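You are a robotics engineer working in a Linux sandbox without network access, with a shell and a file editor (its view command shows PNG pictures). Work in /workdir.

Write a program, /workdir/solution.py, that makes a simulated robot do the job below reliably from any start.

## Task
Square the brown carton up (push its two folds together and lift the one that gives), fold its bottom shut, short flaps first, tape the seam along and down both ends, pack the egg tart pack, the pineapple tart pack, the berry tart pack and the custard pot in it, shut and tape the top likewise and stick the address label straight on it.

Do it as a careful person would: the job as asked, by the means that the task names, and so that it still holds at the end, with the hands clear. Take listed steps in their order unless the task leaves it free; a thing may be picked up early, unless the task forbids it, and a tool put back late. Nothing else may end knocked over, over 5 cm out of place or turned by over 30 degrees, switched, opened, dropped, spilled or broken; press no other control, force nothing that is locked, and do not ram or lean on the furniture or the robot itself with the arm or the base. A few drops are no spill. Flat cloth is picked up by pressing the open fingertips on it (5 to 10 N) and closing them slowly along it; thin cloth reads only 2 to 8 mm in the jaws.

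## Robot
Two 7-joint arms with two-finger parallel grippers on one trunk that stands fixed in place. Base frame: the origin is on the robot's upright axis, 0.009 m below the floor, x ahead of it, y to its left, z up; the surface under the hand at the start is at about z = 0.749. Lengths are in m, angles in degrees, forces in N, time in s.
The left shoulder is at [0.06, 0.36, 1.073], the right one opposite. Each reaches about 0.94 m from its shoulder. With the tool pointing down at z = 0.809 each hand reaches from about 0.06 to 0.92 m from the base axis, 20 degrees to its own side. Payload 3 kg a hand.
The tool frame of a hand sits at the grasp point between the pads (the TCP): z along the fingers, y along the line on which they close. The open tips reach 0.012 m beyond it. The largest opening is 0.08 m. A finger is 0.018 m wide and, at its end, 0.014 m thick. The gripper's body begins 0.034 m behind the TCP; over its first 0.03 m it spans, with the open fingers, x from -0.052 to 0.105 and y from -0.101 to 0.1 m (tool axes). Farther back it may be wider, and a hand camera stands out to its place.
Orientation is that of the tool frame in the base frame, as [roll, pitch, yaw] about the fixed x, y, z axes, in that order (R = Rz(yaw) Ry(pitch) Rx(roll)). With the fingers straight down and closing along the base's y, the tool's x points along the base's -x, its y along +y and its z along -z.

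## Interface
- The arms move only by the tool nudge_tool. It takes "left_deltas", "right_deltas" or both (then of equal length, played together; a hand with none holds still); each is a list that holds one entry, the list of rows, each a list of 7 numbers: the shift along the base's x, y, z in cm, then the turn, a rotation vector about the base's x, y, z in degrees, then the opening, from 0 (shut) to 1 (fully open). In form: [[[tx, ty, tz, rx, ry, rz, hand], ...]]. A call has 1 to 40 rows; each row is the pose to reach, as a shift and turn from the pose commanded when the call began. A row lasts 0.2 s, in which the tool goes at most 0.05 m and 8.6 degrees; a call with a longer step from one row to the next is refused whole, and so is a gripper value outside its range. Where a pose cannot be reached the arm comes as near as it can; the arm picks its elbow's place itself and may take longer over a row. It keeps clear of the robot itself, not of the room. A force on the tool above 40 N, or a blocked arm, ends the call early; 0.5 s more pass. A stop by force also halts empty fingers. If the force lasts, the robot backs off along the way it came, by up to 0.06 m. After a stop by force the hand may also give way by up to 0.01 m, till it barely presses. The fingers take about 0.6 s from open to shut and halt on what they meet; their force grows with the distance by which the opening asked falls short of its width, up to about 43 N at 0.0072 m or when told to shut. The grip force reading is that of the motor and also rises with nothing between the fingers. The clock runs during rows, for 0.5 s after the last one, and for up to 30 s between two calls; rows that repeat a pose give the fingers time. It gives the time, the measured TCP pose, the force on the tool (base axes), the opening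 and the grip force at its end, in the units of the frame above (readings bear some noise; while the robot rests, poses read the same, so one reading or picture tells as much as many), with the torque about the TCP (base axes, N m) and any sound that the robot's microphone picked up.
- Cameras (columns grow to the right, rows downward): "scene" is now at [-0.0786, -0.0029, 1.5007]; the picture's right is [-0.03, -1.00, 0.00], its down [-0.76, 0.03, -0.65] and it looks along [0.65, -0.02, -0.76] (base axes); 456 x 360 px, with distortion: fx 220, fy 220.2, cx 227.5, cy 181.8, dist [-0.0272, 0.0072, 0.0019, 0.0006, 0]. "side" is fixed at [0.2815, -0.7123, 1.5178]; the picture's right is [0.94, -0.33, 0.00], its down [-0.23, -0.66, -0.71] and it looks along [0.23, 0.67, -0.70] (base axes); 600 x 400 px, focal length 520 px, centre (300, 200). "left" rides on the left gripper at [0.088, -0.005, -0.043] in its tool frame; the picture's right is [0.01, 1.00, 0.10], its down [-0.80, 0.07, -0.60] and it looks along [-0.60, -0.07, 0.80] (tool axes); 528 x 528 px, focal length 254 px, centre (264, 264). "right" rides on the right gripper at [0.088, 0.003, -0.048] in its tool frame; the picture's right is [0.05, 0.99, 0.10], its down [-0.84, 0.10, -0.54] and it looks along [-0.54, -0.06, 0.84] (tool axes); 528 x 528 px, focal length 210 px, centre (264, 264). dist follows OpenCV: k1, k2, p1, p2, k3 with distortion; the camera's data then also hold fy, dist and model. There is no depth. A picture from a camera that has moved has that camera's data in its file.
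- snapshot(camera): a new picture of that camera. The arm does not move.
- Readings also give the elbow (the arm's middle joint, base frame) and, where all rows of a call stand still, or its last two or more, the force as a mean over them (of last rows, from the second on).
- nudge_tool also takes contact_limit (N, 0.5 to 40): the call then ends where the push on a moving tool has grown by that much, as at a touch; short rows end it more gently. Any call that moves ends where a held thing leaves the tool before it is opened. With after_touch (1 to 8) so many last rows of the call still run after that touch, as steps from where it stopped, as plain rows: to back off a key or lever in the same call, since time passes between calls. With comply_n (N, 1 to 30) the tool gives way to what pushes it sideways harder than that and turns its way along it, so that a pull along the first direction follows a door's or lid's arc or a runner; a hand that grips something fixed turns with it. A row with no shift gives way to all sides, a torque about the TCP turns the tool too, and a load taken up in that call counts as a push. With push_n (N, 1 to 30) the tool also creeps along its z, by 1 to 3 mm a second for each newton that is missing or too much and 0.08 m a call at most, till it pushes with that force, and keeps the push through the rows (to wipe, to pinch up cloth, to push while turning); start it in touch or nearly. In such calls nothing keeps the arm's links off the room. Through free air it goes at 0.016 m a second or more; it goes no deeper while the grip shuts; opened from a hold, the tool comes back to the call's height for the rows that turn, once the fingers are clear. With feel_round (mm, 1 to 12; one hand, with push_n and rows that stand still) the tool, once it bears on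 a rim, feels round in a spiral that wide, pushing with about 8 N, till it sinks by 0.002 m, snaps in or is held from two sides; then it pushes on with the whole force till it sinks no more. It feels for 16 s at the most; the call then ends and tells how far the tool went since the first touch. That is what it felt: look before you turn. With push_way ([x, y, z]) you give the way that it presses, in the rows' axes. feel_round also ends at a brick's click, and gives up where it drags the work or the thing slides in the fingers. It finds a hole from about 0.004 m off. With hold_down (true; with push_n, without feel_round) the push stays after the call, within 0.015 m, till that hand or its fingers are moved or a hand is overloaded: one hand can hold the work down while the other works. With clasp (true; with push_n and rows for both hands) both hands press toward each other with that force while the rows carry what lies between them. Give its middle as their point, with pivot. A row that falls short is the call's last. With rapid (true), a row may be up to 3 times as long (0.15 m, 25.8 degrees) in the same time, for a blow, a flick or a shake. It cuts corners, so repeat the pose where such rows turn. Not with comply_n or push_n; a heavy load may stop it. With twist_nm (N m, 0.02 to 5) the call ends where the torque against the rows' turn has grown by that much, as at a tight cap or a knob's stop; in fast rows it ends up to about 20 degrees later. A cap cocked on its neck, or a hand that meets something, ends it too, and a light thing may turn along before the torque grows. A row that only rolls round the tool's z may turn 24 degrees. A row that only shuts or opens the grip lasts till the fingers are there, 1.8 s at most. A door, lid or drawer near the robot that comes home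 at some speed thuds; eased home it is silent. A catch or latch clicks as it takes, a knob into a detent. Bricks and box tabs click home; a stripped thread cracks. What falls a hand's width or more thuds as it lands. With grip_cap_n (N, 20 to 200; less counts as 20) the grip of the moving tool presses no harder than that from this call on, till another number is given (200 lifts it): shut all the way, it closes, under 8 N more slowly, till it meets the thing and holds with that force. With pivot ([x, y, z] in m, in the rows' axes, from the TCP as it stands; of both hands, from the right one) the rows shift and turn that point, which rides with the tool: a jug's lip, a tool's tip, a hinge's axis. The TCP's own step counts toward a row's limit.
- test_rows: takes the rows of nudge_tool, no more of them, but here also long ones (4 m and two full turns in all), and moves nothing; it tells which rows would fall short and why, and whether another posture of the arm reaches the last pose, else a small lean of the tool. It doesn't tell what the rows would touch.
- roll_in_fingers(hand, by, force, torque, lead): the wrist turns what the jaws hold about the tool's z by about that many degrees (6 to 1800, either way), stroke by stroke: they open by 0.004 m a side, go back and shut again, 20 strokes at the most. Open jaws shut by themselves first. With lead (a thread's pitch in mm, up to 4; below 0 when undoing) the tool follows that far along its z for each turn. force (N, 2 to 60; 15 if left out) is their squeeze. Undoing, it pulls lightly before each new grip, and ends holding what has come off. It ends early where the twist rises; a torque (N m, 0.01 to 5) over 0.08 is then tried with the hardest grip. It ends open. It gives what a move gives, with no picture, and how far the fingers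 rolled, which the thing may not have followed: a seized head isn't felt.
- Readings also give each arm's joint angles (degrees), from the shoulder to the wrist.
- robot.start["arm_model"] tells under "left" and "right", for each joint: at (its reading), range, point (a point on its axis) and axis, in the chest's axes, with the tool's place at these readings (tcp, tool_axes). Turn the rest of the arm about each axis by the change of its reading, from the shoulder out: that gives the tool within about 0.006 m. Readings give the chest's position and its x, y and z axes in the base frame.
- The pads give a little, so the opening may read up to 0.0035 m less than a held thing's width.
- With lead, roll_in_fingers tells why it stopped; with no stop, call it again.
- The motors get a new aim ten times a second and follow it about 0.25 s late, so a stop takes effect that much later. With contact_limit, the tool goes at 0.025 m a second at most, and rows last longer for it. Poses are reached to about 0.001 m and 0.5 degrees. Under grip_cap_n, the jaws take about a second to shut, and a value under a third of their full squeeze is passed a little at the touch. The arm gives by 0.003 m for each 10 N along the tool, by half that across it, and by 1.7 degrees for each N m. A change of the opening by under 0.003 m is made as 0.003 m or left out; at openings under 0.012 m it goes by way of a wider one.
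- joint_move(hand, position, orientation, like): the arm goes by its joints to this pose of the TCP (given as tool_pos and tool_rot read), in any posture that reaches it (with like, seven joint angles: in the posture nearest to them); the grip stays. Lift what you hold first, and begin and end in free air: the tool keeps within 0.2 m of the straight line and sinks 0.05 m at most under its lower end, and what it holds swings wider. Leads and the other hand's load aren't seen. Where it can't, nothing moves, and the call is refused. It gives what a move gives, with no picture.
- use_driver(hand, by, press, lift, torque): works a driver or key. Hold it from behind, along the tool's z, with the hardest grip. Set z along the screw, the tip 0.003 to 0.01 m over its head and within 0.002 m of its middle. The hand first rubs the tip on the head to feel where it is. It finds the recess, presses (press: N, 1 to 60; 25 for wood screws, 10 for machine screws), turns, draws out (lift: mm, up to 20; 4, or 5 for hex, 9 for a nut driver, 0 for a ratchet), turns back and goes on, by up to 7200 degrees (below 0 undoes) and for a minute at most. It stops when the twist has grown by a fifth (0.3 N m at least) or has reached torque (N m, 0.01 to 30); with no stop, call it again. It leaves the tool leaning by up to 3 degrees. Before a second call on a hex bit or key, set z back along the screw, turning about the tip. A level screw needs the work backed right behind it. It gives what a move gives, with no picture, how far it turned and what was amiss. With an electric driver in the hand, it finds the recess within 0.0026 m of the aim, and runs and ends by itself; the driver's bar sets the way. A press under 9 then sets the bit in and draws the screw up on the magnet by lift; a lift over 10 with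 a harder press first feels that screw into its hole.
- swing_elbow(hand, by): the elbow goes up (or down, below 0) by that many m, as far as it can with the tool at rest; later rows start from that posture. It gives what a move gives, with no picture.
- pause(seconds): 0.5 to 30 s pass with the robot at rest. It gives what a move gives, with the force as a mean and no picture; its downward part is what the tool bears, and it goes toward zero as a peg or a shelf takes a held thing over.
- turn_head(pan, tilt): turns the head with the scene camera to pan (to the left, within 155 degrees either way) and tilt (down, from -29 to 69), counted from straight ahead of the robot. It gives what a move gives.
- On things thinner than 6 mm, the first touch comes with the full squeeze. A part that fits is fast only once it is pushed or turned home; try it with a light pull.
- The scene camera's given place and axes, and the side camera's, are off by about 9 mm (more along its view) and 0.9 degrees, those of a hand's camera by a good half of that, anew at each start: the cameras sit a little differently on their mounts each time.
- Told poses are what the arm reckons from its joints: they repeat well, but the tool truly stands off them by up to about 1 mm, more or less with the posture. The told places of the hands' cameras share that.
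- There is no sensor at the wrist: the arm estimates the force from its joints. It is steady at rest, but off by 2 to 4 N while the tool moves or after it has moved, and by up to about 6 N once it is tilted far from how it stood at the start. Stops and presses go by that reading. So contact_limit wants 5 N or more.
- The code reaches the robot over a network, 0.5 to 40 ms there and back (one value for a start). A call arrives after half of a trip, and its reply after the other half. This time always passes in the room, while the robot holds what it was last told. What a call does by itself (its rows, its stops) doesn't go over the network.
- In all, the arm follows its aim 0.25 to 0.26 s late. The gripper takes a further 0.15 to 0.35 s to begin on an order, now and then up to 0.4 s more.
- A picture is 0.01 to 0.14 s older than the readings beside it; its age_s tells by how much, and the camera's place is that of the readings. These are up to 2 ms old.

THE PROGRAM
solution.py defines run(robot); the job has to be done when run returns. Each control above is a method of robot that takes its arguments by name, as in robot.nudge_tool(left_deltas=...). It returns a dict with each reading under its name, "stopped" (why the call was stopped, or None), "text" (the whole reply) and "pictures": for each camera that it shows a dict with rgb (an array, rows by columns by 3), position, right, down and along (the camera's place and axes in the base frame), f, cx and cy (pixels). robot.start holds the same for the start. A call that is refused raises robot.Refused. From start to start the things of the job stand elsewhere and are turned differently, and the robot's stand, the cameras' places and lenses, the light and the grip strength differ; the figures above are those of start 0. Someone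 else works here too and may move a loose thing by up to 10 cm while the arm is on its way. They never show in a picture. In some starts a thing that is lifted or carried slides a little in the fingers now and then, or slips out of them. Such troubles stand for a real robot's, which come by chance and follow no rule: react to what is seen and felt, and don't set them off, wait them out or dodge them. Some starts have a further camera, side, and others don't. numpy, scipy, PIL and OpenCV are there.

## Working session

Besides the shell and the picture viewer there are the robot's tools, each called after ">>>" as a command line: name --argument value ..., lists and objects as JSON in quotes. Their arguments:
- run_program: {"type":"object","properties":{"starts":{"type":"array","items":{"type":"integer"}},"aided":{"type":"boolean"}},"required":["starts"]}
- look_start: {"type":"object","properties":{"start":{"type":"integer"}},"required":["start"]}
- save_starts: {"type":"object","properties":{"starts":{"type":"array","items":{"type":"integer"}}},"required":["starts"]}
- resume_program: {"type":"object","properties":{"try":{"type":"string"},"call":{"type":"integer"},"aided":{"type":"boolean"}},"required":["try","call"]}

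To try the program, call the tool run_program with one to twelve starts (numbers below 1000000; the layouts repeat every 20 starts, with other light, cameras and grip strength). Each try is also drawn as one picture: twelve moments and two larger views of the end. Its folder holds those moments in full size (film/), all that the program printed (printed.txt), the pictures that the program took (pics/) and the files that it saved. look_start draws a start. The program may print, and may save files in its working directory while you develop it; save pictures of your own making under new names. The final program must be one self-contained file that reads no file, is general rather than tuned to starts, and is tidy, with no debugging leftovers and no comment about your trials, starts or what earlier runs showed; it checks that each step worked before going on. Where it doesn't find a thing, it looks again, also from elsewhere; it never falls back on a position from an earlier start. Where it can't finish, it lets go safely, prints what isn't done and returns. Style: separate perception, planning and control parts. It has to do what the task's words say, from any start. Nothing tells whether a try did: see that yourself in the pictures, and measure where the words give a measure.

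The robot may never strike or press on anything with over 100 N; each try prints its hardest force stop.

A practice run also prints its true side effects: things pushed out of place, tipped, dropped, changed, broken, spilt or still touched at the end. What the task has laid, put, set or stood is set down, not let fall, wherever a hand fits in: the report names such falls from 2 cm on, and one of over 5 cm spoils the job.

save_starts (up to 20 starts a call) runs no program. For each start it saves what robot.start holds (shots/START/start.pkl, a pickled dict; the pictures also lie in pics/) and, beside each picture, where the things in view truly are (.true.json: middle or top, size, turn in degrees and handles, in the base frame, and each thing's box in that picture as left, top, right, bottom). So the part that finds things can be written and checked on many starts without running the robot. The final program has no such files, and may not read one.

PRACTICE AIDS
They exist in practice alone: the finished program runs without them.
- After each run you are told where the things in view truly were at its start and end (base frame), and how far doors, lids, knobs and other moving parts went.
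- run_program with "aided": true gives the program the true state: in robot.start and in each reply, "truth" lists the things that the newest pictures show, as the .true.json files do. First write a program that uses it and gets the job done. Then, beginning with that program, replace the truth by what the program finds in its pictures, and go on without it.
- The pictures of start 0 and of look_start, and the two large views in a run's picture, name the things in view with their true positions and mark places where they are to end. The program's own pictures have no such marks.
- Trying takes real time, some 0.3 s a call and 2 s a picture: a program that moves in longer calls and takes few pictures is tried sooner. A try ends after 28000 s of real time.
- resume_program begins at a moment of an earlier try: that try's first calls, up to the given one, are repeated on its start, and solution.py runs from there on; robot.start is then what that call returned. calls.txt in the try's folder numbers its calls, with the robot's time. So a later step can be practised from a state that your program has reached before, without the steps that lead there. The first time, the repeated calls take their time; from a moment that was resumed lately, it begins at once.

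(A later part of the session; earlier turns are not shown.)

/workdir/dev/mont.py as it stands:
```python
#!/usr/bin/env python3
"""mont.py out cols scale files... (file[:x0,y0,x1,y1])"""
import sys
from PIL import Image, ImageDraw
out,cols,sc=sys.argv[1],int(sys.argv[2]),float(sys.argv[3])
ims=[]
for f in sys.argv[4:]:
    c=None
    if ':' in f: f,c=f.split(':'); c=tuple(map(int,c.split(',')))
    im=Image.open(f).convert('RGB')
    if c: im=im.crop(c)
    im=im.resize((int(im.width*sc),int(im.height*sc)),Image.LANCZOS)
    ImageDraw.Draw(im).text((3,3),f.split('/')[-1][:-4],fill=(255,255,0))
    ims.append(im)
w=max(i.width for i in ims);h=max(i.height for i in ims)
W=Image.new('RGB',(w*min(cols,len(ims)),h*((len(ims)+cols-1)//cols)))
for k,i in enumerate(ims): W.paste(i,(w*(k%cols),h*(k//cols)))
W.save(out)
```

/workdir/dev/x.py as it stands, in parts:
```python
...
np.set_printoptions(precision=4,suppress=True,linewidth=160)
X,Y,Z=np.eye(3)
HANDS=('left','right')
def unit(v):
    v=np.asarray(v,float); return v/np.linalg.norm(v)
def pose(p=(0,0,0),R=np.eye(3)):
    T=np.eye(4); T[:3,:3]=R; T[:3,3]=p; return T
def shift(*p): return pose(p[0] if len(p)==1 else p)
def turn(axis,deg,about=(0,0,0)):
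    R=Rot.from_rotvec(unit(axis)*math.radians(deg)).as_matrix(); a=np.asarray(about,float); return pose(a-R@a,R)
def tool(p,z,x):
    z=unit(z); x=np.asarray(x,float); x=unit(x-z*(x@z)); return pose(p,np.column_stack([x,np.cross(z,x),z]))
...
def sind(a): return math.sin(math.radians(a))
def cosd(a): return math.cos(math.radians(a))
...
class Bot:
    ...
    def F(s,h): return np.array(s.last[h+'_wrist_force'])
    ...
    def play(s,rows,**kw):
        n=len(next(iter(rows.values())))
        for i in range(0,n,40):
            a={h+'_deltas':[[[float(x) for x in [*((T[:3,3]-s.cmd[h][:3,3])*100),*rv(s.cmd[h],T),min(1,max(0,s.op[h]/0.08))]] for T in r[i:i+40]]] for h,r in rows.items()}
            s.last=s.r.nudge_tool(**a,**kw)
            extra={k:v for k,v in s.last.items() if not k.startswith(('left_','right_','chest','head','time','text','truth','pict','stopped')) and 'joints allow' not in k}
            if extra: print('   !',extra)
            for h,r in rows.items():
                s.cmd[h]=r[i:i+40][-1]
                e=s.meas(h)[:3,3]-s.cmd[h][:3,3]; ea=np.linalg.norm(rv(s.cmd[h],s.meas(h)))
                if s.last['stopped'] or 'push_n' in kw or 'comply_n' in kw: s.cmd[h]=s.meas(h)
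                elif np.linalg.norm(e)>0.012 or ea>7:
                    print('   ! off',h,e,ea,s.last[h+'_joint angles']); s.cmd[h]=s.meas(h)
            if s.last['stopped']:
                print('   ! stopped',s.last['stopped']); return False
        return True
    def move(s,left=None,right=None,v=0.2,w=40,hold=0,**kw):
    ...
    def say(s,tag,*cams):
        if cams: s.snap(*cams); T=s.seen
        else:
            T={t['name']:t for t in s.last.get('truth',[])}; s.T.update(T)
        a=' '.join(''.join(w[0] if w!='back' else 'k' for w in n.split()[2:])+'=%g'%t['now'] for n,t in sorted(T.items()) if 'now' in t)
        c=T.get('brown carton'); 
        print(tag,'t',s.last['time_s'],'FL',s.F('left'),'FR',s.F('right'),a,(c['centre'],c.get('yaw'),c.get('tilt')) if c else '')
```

View /workdir/v/a.png

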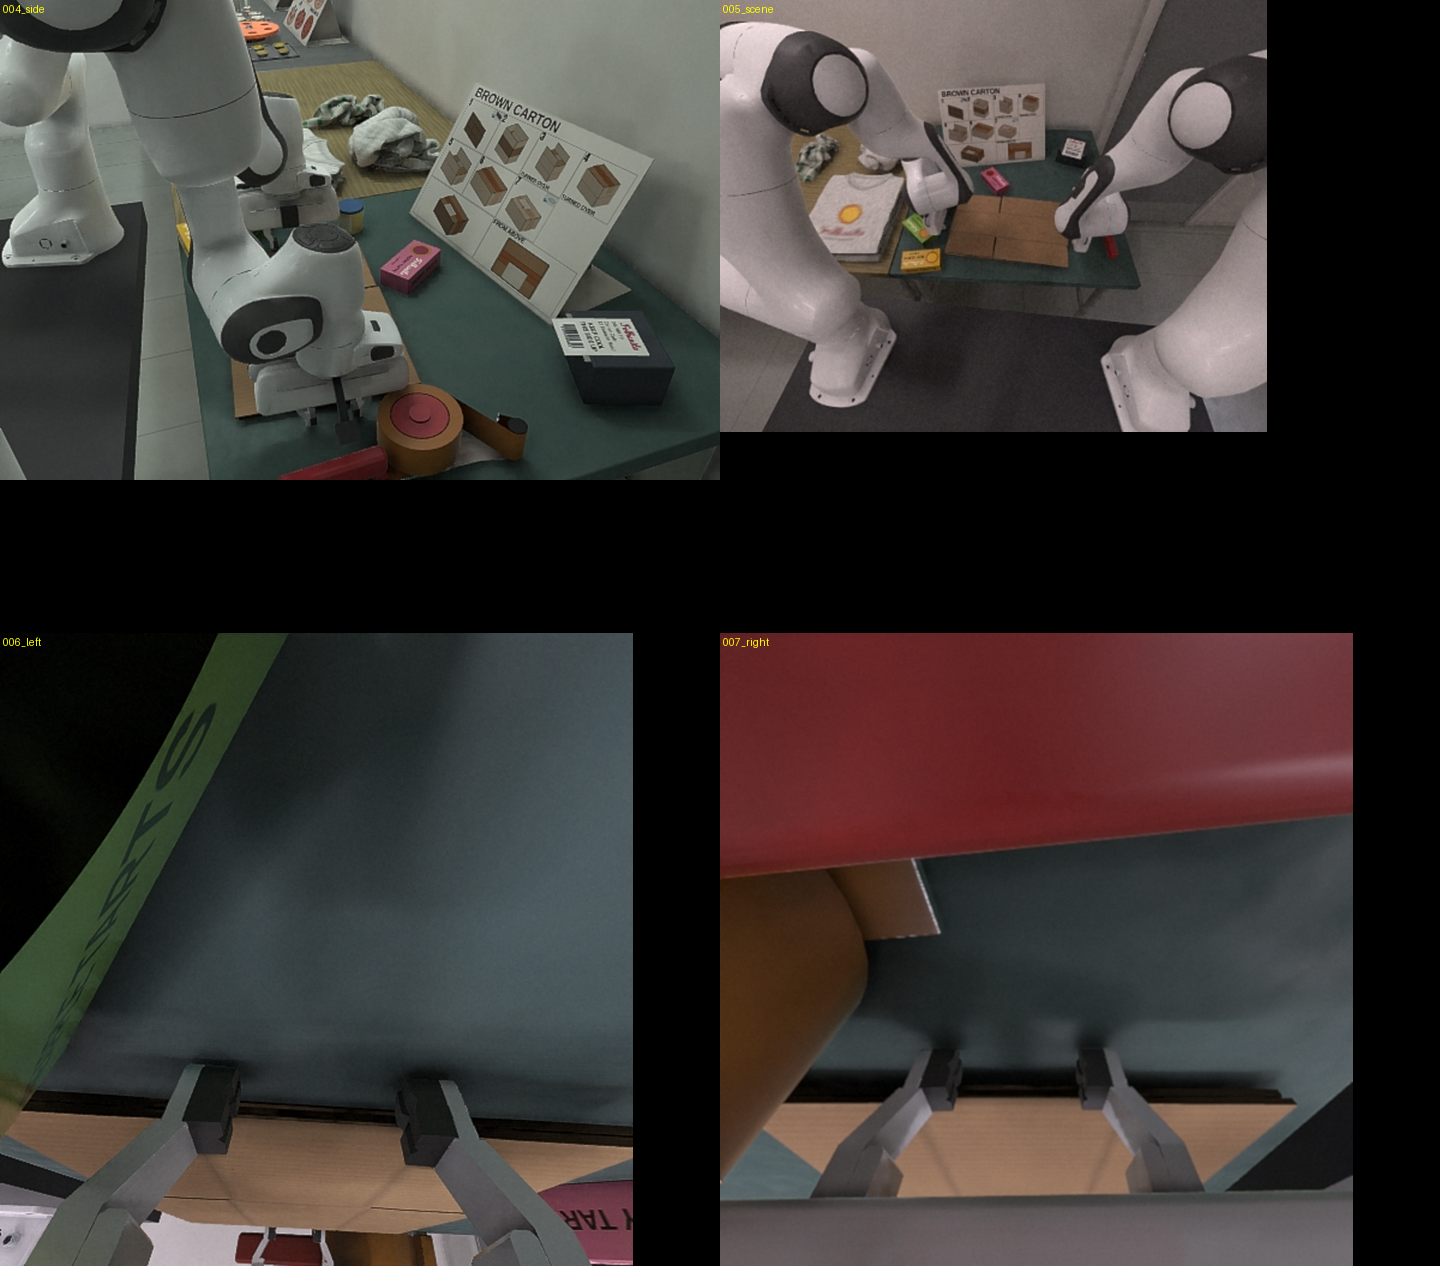

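```bash
cd /workdir; python3 - <<'EOF'
s=open('dev/x.py').read()
s=s.replace("'pict','stopped'))","'pict','stop'))")
s=s.replace("X,Y,Z=np.eye(3)\n","X,Y,Z=np.eye(3)\nimport builtins\ndef print(*a):\n    with open('log.txt','a') as f: builtins.print(*a,file=f)\n",1)
s=s.replace("for n,t in sorted(T.items()) if 'now' in t)","for n,t in sorted(T.items()) if abs(t.get('now',0))>0.5)")
open('dev/x.py','w').write(s)
EOF
cat > dev/last <<'EOF'
#!/bin/bash
ls -d /workdir/runs/* | tail -${1:-1}
EOF
chmod +x dev/last
cat > solution.py <<'EOF'
import sys; sys.path.insert(0,'/workdir/dev')
from x import *
def run(robot):
    b=Bot(robot); c=b.T['brown carton']
    C=pose([*c['centre'][:2],c['foot_top_z'][0]])@turn(Z,c['yaw'])
    def L(u,z,lean): return C@shift(u,0,z)@turn(Y,-lean)@tool([0,0,0],-Z,-X)@shift(0.009,0,-0.012)
    def R(u,z,lean): return C@shift(u,0,z)@turn(Y,lean)@tool([0,0,0],-Z,X)@shift(0.009,0,-0.012)
    b.op={'left':0.05,'right':0.05}
    b.move(L(-0.135,0.15,0),R(0.295,0.15,0))
    b.move(L(-0.135,0.001,0),R(0.295,0.001,0),v=0.1)
    b.say('down')
    b.move(L(-0.120,0.001,0),v=0.03)
    for u in np.arange(0.28,0.26,-0.001):
        b.move(right=R(u,0.001,0),v=0.03,hold=2); b.say(round(u,3))
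        if b.F('right')[1]<-7: break
    d=u-0.28
    for a in (5,10,20,30,45,60,70,80,90):
        b.move(right=R(0.12+d+0.16*cosd(a),0.16*sind(a)-0.005,0),v=0.04,hold=2); b.say(a)
        if a in (20,60,90): b.say(a,'side','scene')
        if abs(b.F('right')[1])>25: break
    b.move(right=b.cmd['right']@shift(0.04,0,0),v=0.04,hold=2); b.say('back','side')
    b.move(right=R(0.26,0.25,0),v=0.1,hold=2); b.say('back','side')
    b.last=robot.pause(seconds=10); b.say('later','side')
EOF
```

```text
(no output)
```

>>> run_program --starts '[4]' --aided true

```text
start 4: the program ran to its end; ended at 35 s after 21 calls; force stops 0; side effects: the hand isn't clear of pineapple tarts; picture: runs/005_start4/film.png
truly, at the start (base frame, m): brown carton middle [0.45, 0.073, 0.744], turned -92.0 degrees; egg tart pack middle [0.281, 0.254, 0.759], turned 102.0 degrees; brown carton inside top [0.405, 0.074, 0.825], turned -92.0 degrees; pineapple tart pack middle [0.394, 0.292, 0.759], turned 51.0 degrees; berry tart pack middle [0.653, 0.063, 0.759], turned -141.0 degrees; custard pot middle [0.586, 0.25, 0.77], turned -138.0 degrees; address label middle [0.822, -0.248, 0.817], turned -107.0 degrees; brown carton back wall middle [0.445, -0.087, 0.753], turned to 178.0 degrees (shut 90.0, open 0.0); brown carton back top flap middle [0.536, -0.09, 0.753], turned to 0.0 degrees (shut 90.0, open 0.0); brown carton right wall middle [0.443, -0.127, 0.746], turned to 2.0 degrees (shut 90.0, open 0.0); brown carton back bottom flap middle [0.353, -0.084, 0.753], turned to 0.0 degrees (shut 90.0, open 0.0); brown carton right bottom flap middle [0.356, -0.124, 0.746], turned to -0.0 degrees (shut 90.0, open 0.0); brown carton front top flap middle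 [0.541, 0.07, 0.744], turned to 0.0 degrees (shut 90.0, open 0.0); brown carton left top flap middle [0.539, 0.11, 0.75], turned to 0.0 degrees (shut 90.0, open 0.0); brown carton left wall middle [0.451, 0.113, 0.75], turned to 2.0 degrees (shut 90.0, open 0.0); folded white t-shirt middle [0.446, 0.533, 0.791], turned -87.0 degrees
truly, at the end (base frame, m): brown carton middle [0.45, 0.072, 0.744], turned -92.0 degrees; egg tart pack middle [0.281, 0.254, 0.759], turned 102.0 degrees; brown carton inside top [0.405, 0.073, 0.825], turned -92.0 degrees; pineapple tart pack middle [0.394, 0.292, 0.759], turned 51.0 degrees; berry tart pack middle [0.653, 0.063, 0.759], turned -141.0 degrees; custard pot middle [0.586, 0.25, 0.77], turned -138.0 degrees; address label middle [0.822, -0.248, 0.817], turned -107.0 degrees; brown carton left wall middle [0.451, 0.112, 0.75], turned to 2.0 degrees (shut 90.0, open 0.0); brown carton left top flap middle [0.538, 0.109, 0.75], turned to 0.2 degrees (shut 90.0, open 0.0); brown carton left bottom flap middle [0.364, 0.115, 0.75], turned to 0.2 degrees (shut 90.0, open 0.0); brown carton front top flap middle [0.541, 0.068, 0.744], turned to 0.1 degrees (shut 90.0, open 0.0); brown carton front bottom flap middle [0.358, 0.075, 0.744], turned to 0.1 degrees (shut 90.0, open 0.0); brown carton right wall middle [0.442, -0.128, 0.746], turned to 2.0 degrees (shut 90.0, open 0.0); brown carton back wall middle [0.444, -0.088, 0.753], turned to 178.0 degrees (shut 90.0, open 0.0); red tape gun middle [0.501, -0.316, 0.771], turned 4.0 degrees; brown carton right top flap middle [0.53, -0.131, 0.746], turned to 0.0 degrees (shut 90.0, open 0.0)
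truly, parts that move: brown carton back wall turns from 90 (shut) to 0 (open) degrees: 178 at the start, 178 to 178 on the way, 178 at the end; brown carton back top flap turns from 90 (shut) to 0 (open) degrees: 0 at the start, 0 to 0 on the way, 0 at the end; brown carton right wall turns from 90 (shut) to 0 (open) degrees: 2 at the start, 2 to 2 on the way, 2 at the end; brown carton back bottom flap turns from 90 (shut) to 0 (open) degrees: 0 at the start, 0 to 0 on the way, 0 at the end; brown carton right bottom flap turns from 90 (shut) to 0 (open) degrees: -0 at the start, -0 to -0 on the way, 0 at the end; brown carton front top flap turns from 90 (shut) to 0 (open) degrees: 0 at the start, 0 to 0.1 on the way, 0.1 at the end; brown carton left top flap turns from 90 (shut) to 0 (open) degrees: 0 at the start, 0 to 0.2 on the way, 0.2 at the end; brown carton left wall turns from 90 (shut) to 0 (open) degrees: 2 at the start, 2 to 2 on the way, 2 at the end
```

```bash
cd /workdir; P=$(dev/last); cat $P/log.txt | cut -c1-200; dev/mont.py v/a.png 3 1 $(ls $P/pics/*.png | tail -n +5 )
```

```text
down t 5.1 FL [-0.9 -0.9  1.8] FR [ 1.4 -0.3  4.2] kw=178 lw=2 rw=2 ([0.45, 0.073, 0.744], -92.0, 0)
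0.28 t 7.8 FL [-0.7  1.5  1.4] FR [ 1.5 -0.6  0.7] kw=178 lw=2 rw=2 ([0.45, 0.073, 0.744], -92.0, 0)
0.279 t 8.9 FL [-0.6  3.6  1.5] FR [ 1.1 -3.1  1. ] kw=178 lw=2 rw=2 ([0.45, 0.073, 0.744], -92.0, 0)
0.278 t 10.1 FL [-0.4  4.1  1.5] FR [ 1.1 -3.9  1. ] kw=178 lw=2 rw=2 ([0.45, 0.074, 0.744], -92.0, 0)
0.277 t 11.2 FL [-0.9  5.8  1.8] FR [ 1.4 -5.2  1.2] kw=178 lw=2 rw=2 ([0.45, 0.074, 0.744], -92.0, 0)
0.276 t 12.3 FL [-0.2  7.7  2.2] FR [ 1.1 -5.7  1. ] kw=178 lw=2 rw=2 ([0.45, 0.075, 0.744], -92.0, 0)
0.275 t 13.5 FL [-0.3  8.8  1.4] FR [ 1.2 -7.6  0.9] kw=178 lw=2 rw=2 ([0.45, 0.075, 0.744], -92.0, 0)
5 t 14.6 FL [-0.1  9.6  1.4] FR [ 1.2 -8.5 -1.1] kw=178 lw=2 rw=2 ([0.45, 0.075, 0.745], -92.0, 1)
10 t 15.9 FL [-0.1 11.4  2.5] FR [  0.7 -10.7  -1. ] kw=178 lw=2 rw=2 ([0.45, 0.076, 0.749], -92.0, 3)
20 t 17.7 FL [ 0.1 17.3  2.6] FR [ -1.  -18.1   1. ] kw=178 lw=2 rw=2 ([0.45, 0.079, 0.757], -92.0, 7)
20 t 17.7 FL [ 0.1 17.3  2.6] FR [ -1.  -18.1   1. ] kw=178 lw=2 rw=2 ([0.45, 0.079, 0.757], -92.0, 7)
30 t 19.5 FL [ 1.2 26.9  4.1] FR [ -1.4 -31.7   4.5] kw=178 lw=2 rw=2 ([0.45, 0.084, 0.765], -92.0, 10)
back t 21.4 FL [-0.1 -0.3  2.2] FR [-0.4 -1.3  1. ] lw=2 rw=2 ([0.45, 0.072, 0.744], -92.0, 0)
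back t 24.2 FL [ 0.5 -0.2  1.3] FR [ 0.9 -1.7  1.1] kw=178 lw=2 rw=2 ([0.45, 0.072, 0.744], -92.0, 0)
later t 34.7 FL [ 0.4 -0.2  1.3] FR [ 0.9 -1.7  1.2] kw=178 lw=2 rw=2 ([0.45, 0.072, 0.744], -92.0, 0)
```

View /workdir/v/a.png

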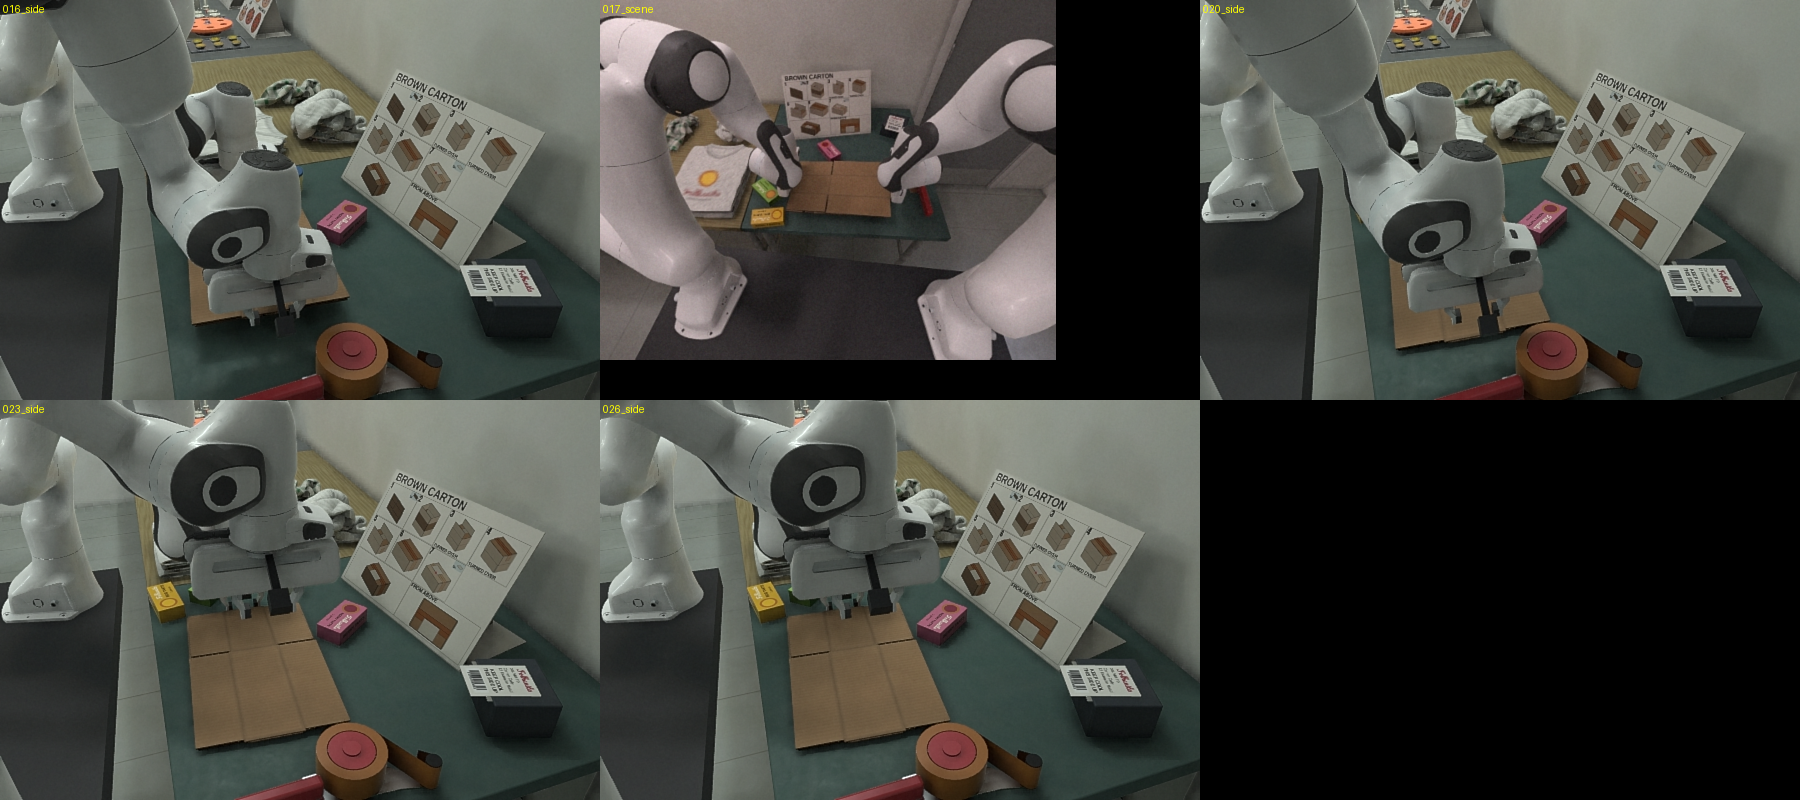

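```bash
cd /workdir; cat > solution.py <<'EOF'
import sys; sys.path.insert(0,'/workdir/dev')
from x import *
def run(robot):
    b=Bot(robot); c=b.T['brown carton']
    C=pose([*c['centre'][:2],c['foot_top_z'][0]])@turn(Z,c['yaw'])
    def L(u,z,lean): return C@shift(u,0,z)@turn(Y,-lean)@tool([0,0,0],-Z,-X)@shift(0.009,0,-0.012)
    def R(u,z,lean): return C@shift(u,0,z)@turn(Y,lean)@tool([0,0,0],-Z,X)@shift(0.009,0,-0.012)
    b.op={'left':0.05,'right':0.05}
    b.move(L(-0.135,0.15,0),R(0.295,0.15,0))
    for ll,lz,rl,rz in ((0,0.001,0,0.001),(8,0.003,-8,0.001),(8,0.003,8,0.010),(8,0.003,8,0.008),(8,0.003,8,0.003),(15,0.005,15,0.005)):
        print('variant',ll,lz,rl,rz)
        b.move(L(-0.13,lz,ll),R(0.29,rz,rl),v=0.1)
        b.move(L(-0.120,lz,ll),v=0.03)
        for u in np.arange(0.274,0.25,-0.003):
            b.move(right=R(u,rz,rl),v=0.03,hold=1); b.say(round(u,3))
            if b.F('right')@C[:3,0]>26: break
        for dz in (0.002,0.005,0.01,0.02):
            b.move(right=R(u,rz+dz,rl),v=0.03,hold=1); b.say(('dz',dz))
        b.say('','left','right')
        if b.T['brown carton back wall']['now']<173: break
        b.move(right=R(u,rz,rl),v=0.03,hold=1)
EOF
```

```text
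(no output)
```

>>> run_program --starts '[3]' --aided true

```text
start 3: the program ran to its end; ended at 20 s after 18 calls; force stops 1, the hardest at 40 N; side effects: order carton is still touched; order carton right is still touched; order carton back is still touched; order carton left is still touched; picture: runs/006_start3/film.png
truly, at the start (base frame, m): brown carton middle [0.554, -0.062, 0.74], turned -131.0 degrees; egg tart pack middle [0.592, 0.18, 0.754], turned -102.0 degrees; brown carton inside top [0.521, -0.033, 0.822], turned -131.0 degrees; pineapple tart pack middle [0.514, 0.212, 0.754], turned -107.0 degrees; berry tart pack middle [0.407, 0.103, 0.754], turned -74.0 degrees; custard pot middle [0.684, 0.147, 0.765], turned 175.0 degrees; address label middle [0.806, -0.39, 0.814], turned -107.0 degrees; brown carton back wall middle [0.449, -0.182, 0.75], turned to 178.0 degrees (shut 90.0, open 0.0); brown carton back top flap middle [0.518, -0.243, 0.75], turned to 0.0 degrees (shut 90.0, open 0.0); brown carton right wall middle [0.422, -0.213, 0.743], turned to 2.0 degrees (shut 90.0, open 0.0); brown carton right top flap middle [0.488, -0.27, 0.743], turned to -0.0 degrees (shut 90.0, open 0.0); brown carton back bottom flap middle [0.38, -0.122, 0.75], turned to 0.0 degrees (shut 90.0, open 0.0); brown carton front top flap middle [0.623, -0.122, 0.74], turned to 0.0 degrees (shut 90.0, open 0.0); brown carton right bottom flap middle [0.357, -0.155, 0.743], turned to -0.0 degrees (shut 90.0, open 0.0); brown carton left wall middle [0.581, -0.032, 0.747], turned to 2.0 degrees (shut 90.0, open 0.0); brown carton left top flap middle [0.646, -0.089, 0.747], turned to 0.0 degrees (shut 90.0, open 0.0)
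truly, at the end (base frame, m): brown carton middle [0.567, -0.044, 0.74], turned -131.0 degrees; egg tart pack middle [0.592, 0.18, 0.754], turned -102.0 degrees; brown carton inside top [0.534, -0.015, 0.822], turned -131.0 degrees; pineapple tart pack middle [0.514, 0.212, 0.754], turned -107.0 degrees; berry tart pack middle [0.407, 0.103, 0.754], turned -74.0 degrees; custard pot middle [0.684, 0.147, 0.765], turned 175.0 degrees; address label middle [0.806, -0.39, 0.814], turned -107.0 degrees; brown carton left wall middle [0.594, -0.013, 0.755], turned to 8.0 degrees (shut 90.0, open 0.0); brown carton right wall middle [0.436, -0.195, 0.751], turned to 8.0 degrees (shut 90.0, open 0.0); brown carton left bottom flap middle [0.528, 0.044, 0.755], turned to 0.0 degrees (shut 90.0, open 0.0); brown carton left top flap middle [0.66, -0.07, 0.755], turned to 0.0 degrees (shut 90.0, open 0.0); brown carton right top flap middle [0.502, -0.252, 0.751], turned to 0.0 degrees (shut 90.0, open 0.0); brown carton right bottom flap middle [0.37, -0.137, 0.751], turned to -0.0 degrees (shut 90.0, open 0.0); brown carton back wall middle [0.463, -0.164, 0.766], turned to 172.0 degrees (shut 90.0, open 0.0); brown carton back top flap middle [0.532, -0.224, 0.766], turned to 0.0 degrees (shut 90.0, open 0.0); brown carton front bottom flap middle [0.498, 0.016, 0.74], turned to 0.1 degrees (shut 90.0, open 0.0)
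truly, parts that move: brown carton back wall turns from 90 (shut) to 0 (open) degrees: 178 at the start, 172 to 178 on the way, 172 at the end; brown carton back top flap turns from 90 (shut) to 0 (open) degrees: 0 at the start, 0 to 0 on the way, 0 at the end; brown carton right wall turns from 90 (shut) to 0 (open) degrees: 2 at the start, 2 to 8 on the way, 8 at the end; brown carton right top flap turns from 90 (shut) to 0 (open) degrees: -0 at the start, -0 to -0 on the way, 0 at the end; brown carton back bottom flap turns from 90 (shut) to 0 (open) degrees: 0 at the start, 0 to 0 on the way, 0 at the end; brown carton front top flap turns from 90 (shut) to 0 (open) degrees: 0 at the start, 0 to 0 on the way, 0 at the end; brown carton right bottom flap turns from 90 (shut) to 0 (open) degrees: -0 at the start, -0 to -0 on the way, -0 at the end; brown carton left wall turns from 90 (shut) to 0 (open) degrees: 2 at the start, 2 to 8 on the way, 8 at the end
```

```bash
cd /workdir; P=$(dev/last); cat $P/log.txt | cut -c1-200
```

```text
variant 0 0.001 0 0.001
0.274 t 8.3 FL [4.6 4.  1.5] FR [-4.5 -6.5  2.9] kw=178 lw=2 rw=2 ([0.556, -0.059, 0.74], -131.0, 0)
0.271 t 9.2 FL [6.2 5.8 0. ] FR [-7.9 -9.1  5.7] kw=178 lw=2 rw=2 ([0.557, -0.058, 0.74], -131.0, 0)
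0.268 t 10.1 FL [ 8.9  8.6 -0.5] FR [-10.  -11.2   6.2] kw=178 lw=2 rw=2 ([0.558, -0.056, 0.74], -131.0, 0)
0.265 t 11.0 FL [10.1  9.8 -0.5] FR [-12.8 -14.    9.7] kw=178 lw=2 rw=2 ([0.559, -0.055, 0.74], -131.0, 0)
0.262 t 11.9 FL [12.6 12.6 -0.3] FR [-15.  -15.2   9.2] kw=178 lw=2 rw=2 ([0.56, -0.054, 0.74], -131.0, 0)
   ! stopped stopped in row 2 (right hand): the force on the tool passed its limit at 40 N (the readings are from after the stop); the commanded pose is now the measured one
0.259 t 12.9 FL [2.4 1.4 0.3] FR [-1.3  0.5  0.8] kw=178 lw=2 rw=2 ([0.56, -0.053, 0.74], -131.0, 0)
0.256 t 14.2 FL [10.   9.  -0.6] FR [-10.5 -10.7   6.8] kw=178 lw=2 rw=2 ([0.566, -0.047, 0.74], -131.0, 0)
0.253 t 15.1 FL [11.8 11.4 -0.1] FR [-14.4 -16.1   7.8] kw=178 lw=2 rw=2 ([0.567, -0.045, 0.74], -131.0, 0)
0.25 t 16.0 FL [13.6 12.9  0.1] FR [-16.3 -17.8   8.1] kw=178 lw=2 rw=2 ([0.567, -0.044, 0.74], -131.0, 0)
('dz', 0.002) t 16.9 FL [14.3 14.3  0.8] FR [-13.2 -15.6   2.5] kw=178 lw=2 rw=2 ([0.568, -0.043, 0.74], -131.0, 0)
('dz', 0.005) t 17.8 FL [14.3 14.1  0.6] FR [-11.8 -15.1   1.2] kw=177.1 lw=2.9 rw=2.9 ([0.568, -0.044, 0.74], -131.0, 0)
('dz', 0.01) t 18.7 FL [14.6 14.2  0.7] FR [-11.7 -14.7   0.7] kw=175.1 lw=4.9 rw=4.9 ([0.568, -0.044, 0.74], -131.0, 0)
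('dz', 0.02) t 19.8 FL [13.7 13.6  0.4] FR [-10.5 -14.6   1.3] kw=172 lw=8 rw=8 ([0.567, -0.044, 0.74], -131.0, 0)
 t 19.8 FL [13.7 13.6  0.4] FR [-10.5 -14.6   1.3] kw=172 lw=8 rw=8 ([0.567, -0.044, 0.74], -131.0, 0)
```

```bash
cd /workdir; cat > solution.py <<'EOF'
import sys; sys.path.insert(0,'/workdir/dev')
from x import *
def run(robot):
    b=Bot(robot); c=b.T['brown carton']
    C=pose([*c['centre'][:2],c['foot_top_z'][0]])@turn(Z,c['yaw'])
    def L(u,z,lean): return C@shift(u,0,z)@turn(Y,-lean)@tool([0,0,0],-Z,-X)@shift(0.009,0,-0.012)
    def R(u,z,lean): return C@shift(u,0,z)@turn(Y,lean)@tool([0,0,0],-Z,X)@shift(0.009,0,-0.012)
    b.op={'left':0.05,'right':0.05}
    b.move(L(-0.135,0.15,0),R(0.295,0.15,0))
    for ll,lz,rl,rz,sq in ((0,0.002,0,0.003,0.008),(8,0.003,0,0.003,0.008),(8,0.003,-8,0.002,0.008),(8,0.003,8,0.008,0.008),(0,0.002,-8,0.002,0.008),(8,0.003,0,0.003,0.013)):
        print('variant',ll,lz,rl,rz,sq)
        b.move(L(-0.13,lz,ll),R(0.29,rz,rl),v=0.1)
        b.move(L(-0.120+sq/2,lz,ll),R(0.28-sq/2,rz,rl),v=0.02,hold=1); b.say('sq')
        for dz in (0.005,0.01,0.02):
            b.move(right=R(0.28-sq/2,rz+dz,rl),v=0.03,hold=1); b.say(('dz',dz))
        if sq<0.01: b.move(right=R(0.28-sq/2,rz-0.001,rl),v=0.03,hold=1)
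    for a in (15,20,30,45,60,70,80,90,100):
        s=sq*max(0,1-a/30)
        b.move(L(-0.12+s/2,0.003,8 if a<50 else 15),R(0.12-s/2+0.16*cosd(a),0.16*sind(a)-0.003,max(0,a-45)/2),v=0.04,hold=2); b.say(a)
        if a in (60,90): b.say(a,'side','scene')
        if np.linalg.norm(b.F('right'))>25: break
    b.move(right=b.cmd['right']@shift(0.04,0,0),v=0.04,hold=2); b.say('back','side')
    b.move(right=R(0.26,0.25,0),v=0.1,hold=2); b.say('back','side')
    b.last=robot.pause(seconds=10); b.say('later')
EOF
```

```text
(no output)
```

>>> run_program --starts '[3]' --aided true

```text
start 3: the program ran to its end; ended at 74 s after 53 calls; force stops 0; side effects: the hand isn't clear of order carton; picture: runs/007_start3/film.png
truly, at the start (base frame, m): brown carton middle [0.554, -0.062, 0.74], turned -131.0 degrees; egg tart pack middle [0.592, 0.18, 0.754], turned -102.0 degrees; brown carton inside top [0.521, -0.033, 0.822], turned -131.0 degrees; pineapple tart pack middle [0.514, 0.212, 0.754], turned -107.0 degrees; berry tart pack middle [0.407, 0.103, 0.754], turned -74.0 degrees; custard pot middle [0.684, 0.147, 0.765], turned 175.0 degrees; address label middle [0.806, -0.39, 0.814], turned -107.0 degrees; brown carton back wall middle [0.449, -0.182, 0.75], turned to 178.0 degrees (shut 90.0, open 0.0); brown carton back top flap middle [0.518, -0.243, 0.75], turned to 0.0 degrees (shut 90.0, open 0.0); brown carton right wall middle [0.422, -0.213, 0.743], turned to 2.0 degrees (shut 90.0, open 0.0); brown carton right top flap middle [0.488, -0.27, 0.743], turned to -0.0 degrees (shut 90.0, open 0.0); brown carton back bottom flap middle [0.38, -0.122, 0.75], turned to 0.0 degrees (shut 90.0, open 0.0); brown carton front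 top flap middle [0.623, -0.122, 0.74], turned to 0.0 degrees (shut 90.0, open 0.0); brown carton right bottom flap middle [0.357, -0.155, 0.743], turned to -0.0 degrees (shut 90.0, open 0.0); brown carton left wall middle [0.581, -0.032, 0.747], turned to 2.0 degrees (shut 90.0, open 0.0); brown carton left top flap middle [0.646, -0.089, 0.747], turned to 0.0 degrees (shut 90.0, open 0.0)
truly, at the end (base frame, m): brown carton middle [0.545, -0.066, 0.74], turned -131.0 degrees; egg tart pack middle [0.592, 0.18, 0.754], turned -102.0 degrees; brown carton inside top [0.511, -0.037, 0.822], turned -131.0 degrees; pineapple tart pack middle [0.514, 0.212, 0.754], turned -107.0 degrees; berry tart pack middle [0.407, 0.103, 0.754], turned -74.0 degrees; custard pot middle [0.683, 0.149, 0.765], turned 176.0 degrees; address label middle [0.806, -0.39, 0.814], turned -107.0 degrees; brown carton left wall middle [0.573, -0.034, 0.766], turned to 16.1 degrees (shut 90.0, open 0.0); brown carton left top flap middle [0.639, -0.091, 0.766], turned to 0.0 degrees (shut 90.0, open 0.0); brown carton left bottom flap middle [0.508, 0.024, 0.766], turned to 0.0 degrees (shut 90.0, open 0.0); brown carton front top flap middle [0.613, -0.127, 0.74], turned to 0.0 degrees (shut 90.0, open 0.0); brown carton front bottom flap middle [0.476, -0.006, 0.74], turned to -0.0 degrees (shut 90.0, open 0.0); brown carton back wall middle [0.443, -0.182, 0.788], turned to 163.9 degrees (shut 90.0, open 0.0); brown carton right wall middle [0.414, -0.215, 0.762], turned to 16.1 degrees (shut 90.0, open 0.0); brown carton back top flap middle [0.512, -0.242, 0.788], turned to 0.0 degrees (shut 90.0, open 0.0); brown carton back bottom flap middle [0.375, -0.122, 0.788], turned to 0.0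 degrees (shut 90.0, open 0.0)
truly, parts that move: brown carton back wall turns from 90 (shut) to 0 (open) degrees: 178 at the start, 109.1 to 178 on the way, 163.9 at the end; brown carton back top flap turns from 90 (shut) to 0 (open) degrees: 0 at the start, 0 to 0 on the way, 0 at the end; brown carton right wall turns from 90 (shut) to 0 (open) degrees: 2 at the start, 2 to 70.9 on the way, 16.1 at the end; brown carton right top flap turns from 90 (shut) to 0 (open) degrees: -0 at the start, -0 to 0.2 on the way, 0.2 at the end; brown carton back bottom flap turns from 90 (shut) to 0 (open) degrees: 0 at the start, 0 to 0 on the way, 0 at the end; brown carton front top flap turns from 90 (shut) to 0 (open) degrees: 0 at the start, 0 to 0.1 on the way, 0 at the end; brown carton right bottom flap turns from 90 (shut) to 0 (open) degrees: -0 at the start, -0 to -0 on the way, -0 at the end; brown carton left wall turns from 90 (shut) to 0 (open) degrees: 2 at the start, 2 to 70.9 on the way, 16.1 at the end
```

```bash
cd /workdir; P=$(dev/last); cat $P/log.txt | cut -c1-200; dev/mont.py v/a.png 3 1 $(ls $P/pics/*.png | tail -n +5 )
```

```text
variant 0 0.002 0 0.003 0.008
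sq t 7.6 FL [6.4 5.3 0.6] FR [-5.7 -5.7  1.4] kw=178 lw=2 rw=2 ([0.554, -0.061, 0.74], -131.0, 0)
('dz', 0.005) t 8.5 FL [5.9 5.1 0.6] FR [-4.2 -5.4  1.7] kw=178 lw=2 rw=2 ([0.554, -0.061, 0.741], -131.0, 0)
('dz', 0.01) t 9.4 FL [6.1 5.2 0.4] FR [-5.2 -5.9  0.3] kw=178 lw=2 rw=2 ([0.554, -0.061, 0.743], -131.0, 1)
('dz', 0.02) t 10.5 FL [5.8 5.3 0.2] FR [-4.1 -6.5  1.5] kw=178 lw=2 rw=2 ([0.554, -0.062, 0.746], -131.0, 3)
variant 8 0.003 0 0.003 0.008
sq t 14.4 FL [7.3 7.5 0.3] FR [-5.5 -6.4  1.6] kw=178 lw=2 rw=2 ([0.554, -0.061, 0.741], -131.0, 0)
('dz', 0.005) t 15.3 FL [6.6 6.9 0.4] FR [-5.3 -6.9  1. ] kw=178 lw=2 rw=2 ([0.554, -0.061, 0.741], -131.0, 1)
('dz', 0.01) t 16.2 FL [6.4 6.6 0.6] FR [-4.4 -5.3  1.3] kw=178 lw=2 rw=2 ([0.554, -0.061, 0.743], -131.0, 1)
('dz', 0.02) t 17.4 FL [6.1 6.7 0.3] FR [-4.  -5.6  0.1] kw=178 lw=2 rw=2 ([0.553, -0.061, 0.746], -131.0, 3)
variant 8 0.003 -8 0.002 0.008
sq t 21.3 FL [ 8.   7.7 -0.3] FR [-5.1 -9.1  3.7] kw=178 lw=2 rw=2 ([0.554, -0.06, 0.74], -131.0, 0)
('dz', 0.005) t 22.2 FL [ 7.3  6.7 -0.2] FR [-5.8 -6.9  2. ] kw=178 lw=2 rw=2 ([0.554, -0.06, 0.741], -131.0, 1)
('dz', 0.01) t 23.1 FL [7.2 6.5 0.1] FR [-6.5 -8.4  1.2] kw=178 lw=2 rw=2 ([0.554, -0.06, 0.743], -131.0, 1)
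('dz', 0.02) t 24.2 FL [6.4 6.  0.3] FR [-6.  -7.3  0.9] kw=178 lw=2 rw=2 ([0.553, -0.06, 0.746], -131.0, 3)
variant 8 0.003 8 0.008 0.008
sq t 28.3 FL [7.  6.5 0.1] FR [-6.  -7.5  1.4] kw=178 lw=2 rw=2 ([0.553, -0.06, 0.74], -131.0, 0)
('dz', 0.005) t 29.2 FL [ 6.8  6.2 -0.3] FR [-5.9 -5.6  1.2] kw=178 lw=2 rw=2 ([0.553, -0.06, 0.741], -131.0, 0)
('dz', 0.01) t 30.2 FL [ 6.7  6.  -0.1] FR [-5.3 -5.1  1.7] kw=178 lw=2 rw=2 ([0.553, -0.06, 0.742], -131.0, 1)
('dz', 0.02) t 31.3 FL [ 6.   5.9 -1.2] FR [-4.  -4.8  0.9] kw=178 lw=2 rw=2 ([0.552, -0.06, 0.745], -131.0, 2)
variant 0 0.002 -8 0.002 0.008
sq t 35.4 FL [7.1 7.1 1.8] FR [-7.3 -8.4  4.9] kw=178 lw=2 rw=2 ([0.553, -0.059, 0.741], -131.0, 0)
('dz', 0.005) t 36.3 FL [7.5 7.  0.9] FR [-6.6 -7.6  2.1] kw=178 lw=2 rw=2 ([0.553, -0.059, 0.741], -131.0, 0)
('dz', 0.01) t 37.2 FL [6.9 6.2 0.5] FR [-4.3 -5.7 -0.2] kw=178 lw=2 rw=2 ([0.553, -0.059, 0.743], -131.0, 1)
('dz', 0.02) t 38.3 FL [6.6 6.5 0.6] FR [-5.3 -5.1  2.4] kw=178 lw=2 rw=2 ([0.553, -0.059, 0.746], -131.0, 3)
variant 8 0.003 0 0.003 0.013
sq t 42.4 FL [ 9.6 10.   0.5] FR [-7.1 -9.8  2. ] kw=178 lw=2 rw=2 ([0.552, -0.058, 0.741], -131.0, 0)
('dz', 0.005) t 43.4 FL [10.  10.  -0.1] FR [ -8.6 -10.3  -0.6] kw=176.5 lw=3.5 rw=3.5 ([0.552, -0.058, 0.741], -131.0, 0)
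('dz', 0.01) t 44.3 FL [9.5 9.9 0.7] FR [-6.4 -9.9  1.4] kw=174.9 lw=5.1 rw=5.1 ([0.552, -0.058, 0.741], -131.0, 0)
('dz', 0.02) t 45.4 FL [9.  9.4 0.5] FR [-8.2 -8.3  1.1] kw=171.7 lw=8.3 rw=8.3 ([0.551, -0.058, 0.74], -131.0, 0)
15 t 46.7 FL [ 7.   7.5 -0.5] FR [-6.5 -5.7  2. ] kw=169.7 lw=10.3 rw=10.3 ([0.552, -0.057, 0.744], -131.0, 2)
20 t 48.0 FL [ 7.4  7.8 -0.3] FR [-6.5 -8.1  1.5] kw=169.4 lw=10.6 rw=10.6 ([0.553, -0.056, 0.747], -131.0, 3)
30 t 49.7 FL [ 5.7  4.3 -0.7] FR [-3.1 -4.8  0.4] kw=153.1 lw=26.9 rw=26.9 ([0.553, -0.057, 0.742], -131.0, 1)
45 t 51.8 FL [ 5.3  4.2 -1. ] FR [-3.9 -5.   4.7] kw=135.6 lw=44.4 rw=44.4 ([0.552, -0.058, 0.74], -131.0, 0)
60 t 53.7 FL [0.8 3.  2. ] FR [-2.4 -0.4  0.9] kw=119.3 lw=60.7 rw=60.7 ([0.552, -0.059, 0.742], -131.0, 0)
60 t 53.7 FL [0.8 3.  2. ] FR [-2.4 -0.4  0.9] kw=119.3 lw=60.7 rw=60.7 ([0.552, -0.059, 0.742], -131.0, 0)
70 t 55.5 FL [5.1 6.2 3.7] FR [-4.1 -4.1  3. ] kw=109.1 lw=70.9 rw=70.9 ([0.55, -0.061, 0.74], -131.0, 0)
80 t 57.2 FL [7.2 7.3 4.5] FR [-6.2 -7.2  3.5] kw=110.6 lw=69.4 rw=69.4 ([0.546, -0.065, 0.76], -131.0, 9)
   ! off left [0.0106 0.0134 0.0026] 2.5410822479878097 [2.1, 53.9, 25.8, 92.3, -6.2, 43.1, -106.3]
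90 t 58.9 FL [21.4 22.3  0.8] FR [-20.7 -25.9   8.1] kw=112.1 lw=68 rw=68 ([0.556, -0.054, 0.765], -131.0, 12)
90 t 58.9 FL [21.4 22.3  0.8] FR [-20.7 -25.9   8.1] kw=112.1 lw=68 rw=68 ([0.556, -0.054, 0.765], -131.0, 12)
back t 60.8 FL [3.2 4.4 4.5] FR [-2.8 -2.2  2.3] kw=115.8 lw=64.2 rw=64.2 ([0.546, -0.065, 0.762], -131.0, 10)
back t 63.4 FL [1.7 1.8 5.2] FR [ 0.1 -0.6  3.1] kw=163.9 lw=16.1 rw=16.1 ([0.545, -0.066, 0.74], -131.0, 0)
later t 73.9 FL [1.9 1.7 5.1] FR [ 0.1 -0.8  2.9] kw=163.9 lw=16.1 rw=16.1 ([0.545, -0.066, 0.74], -131.0, 0)
```

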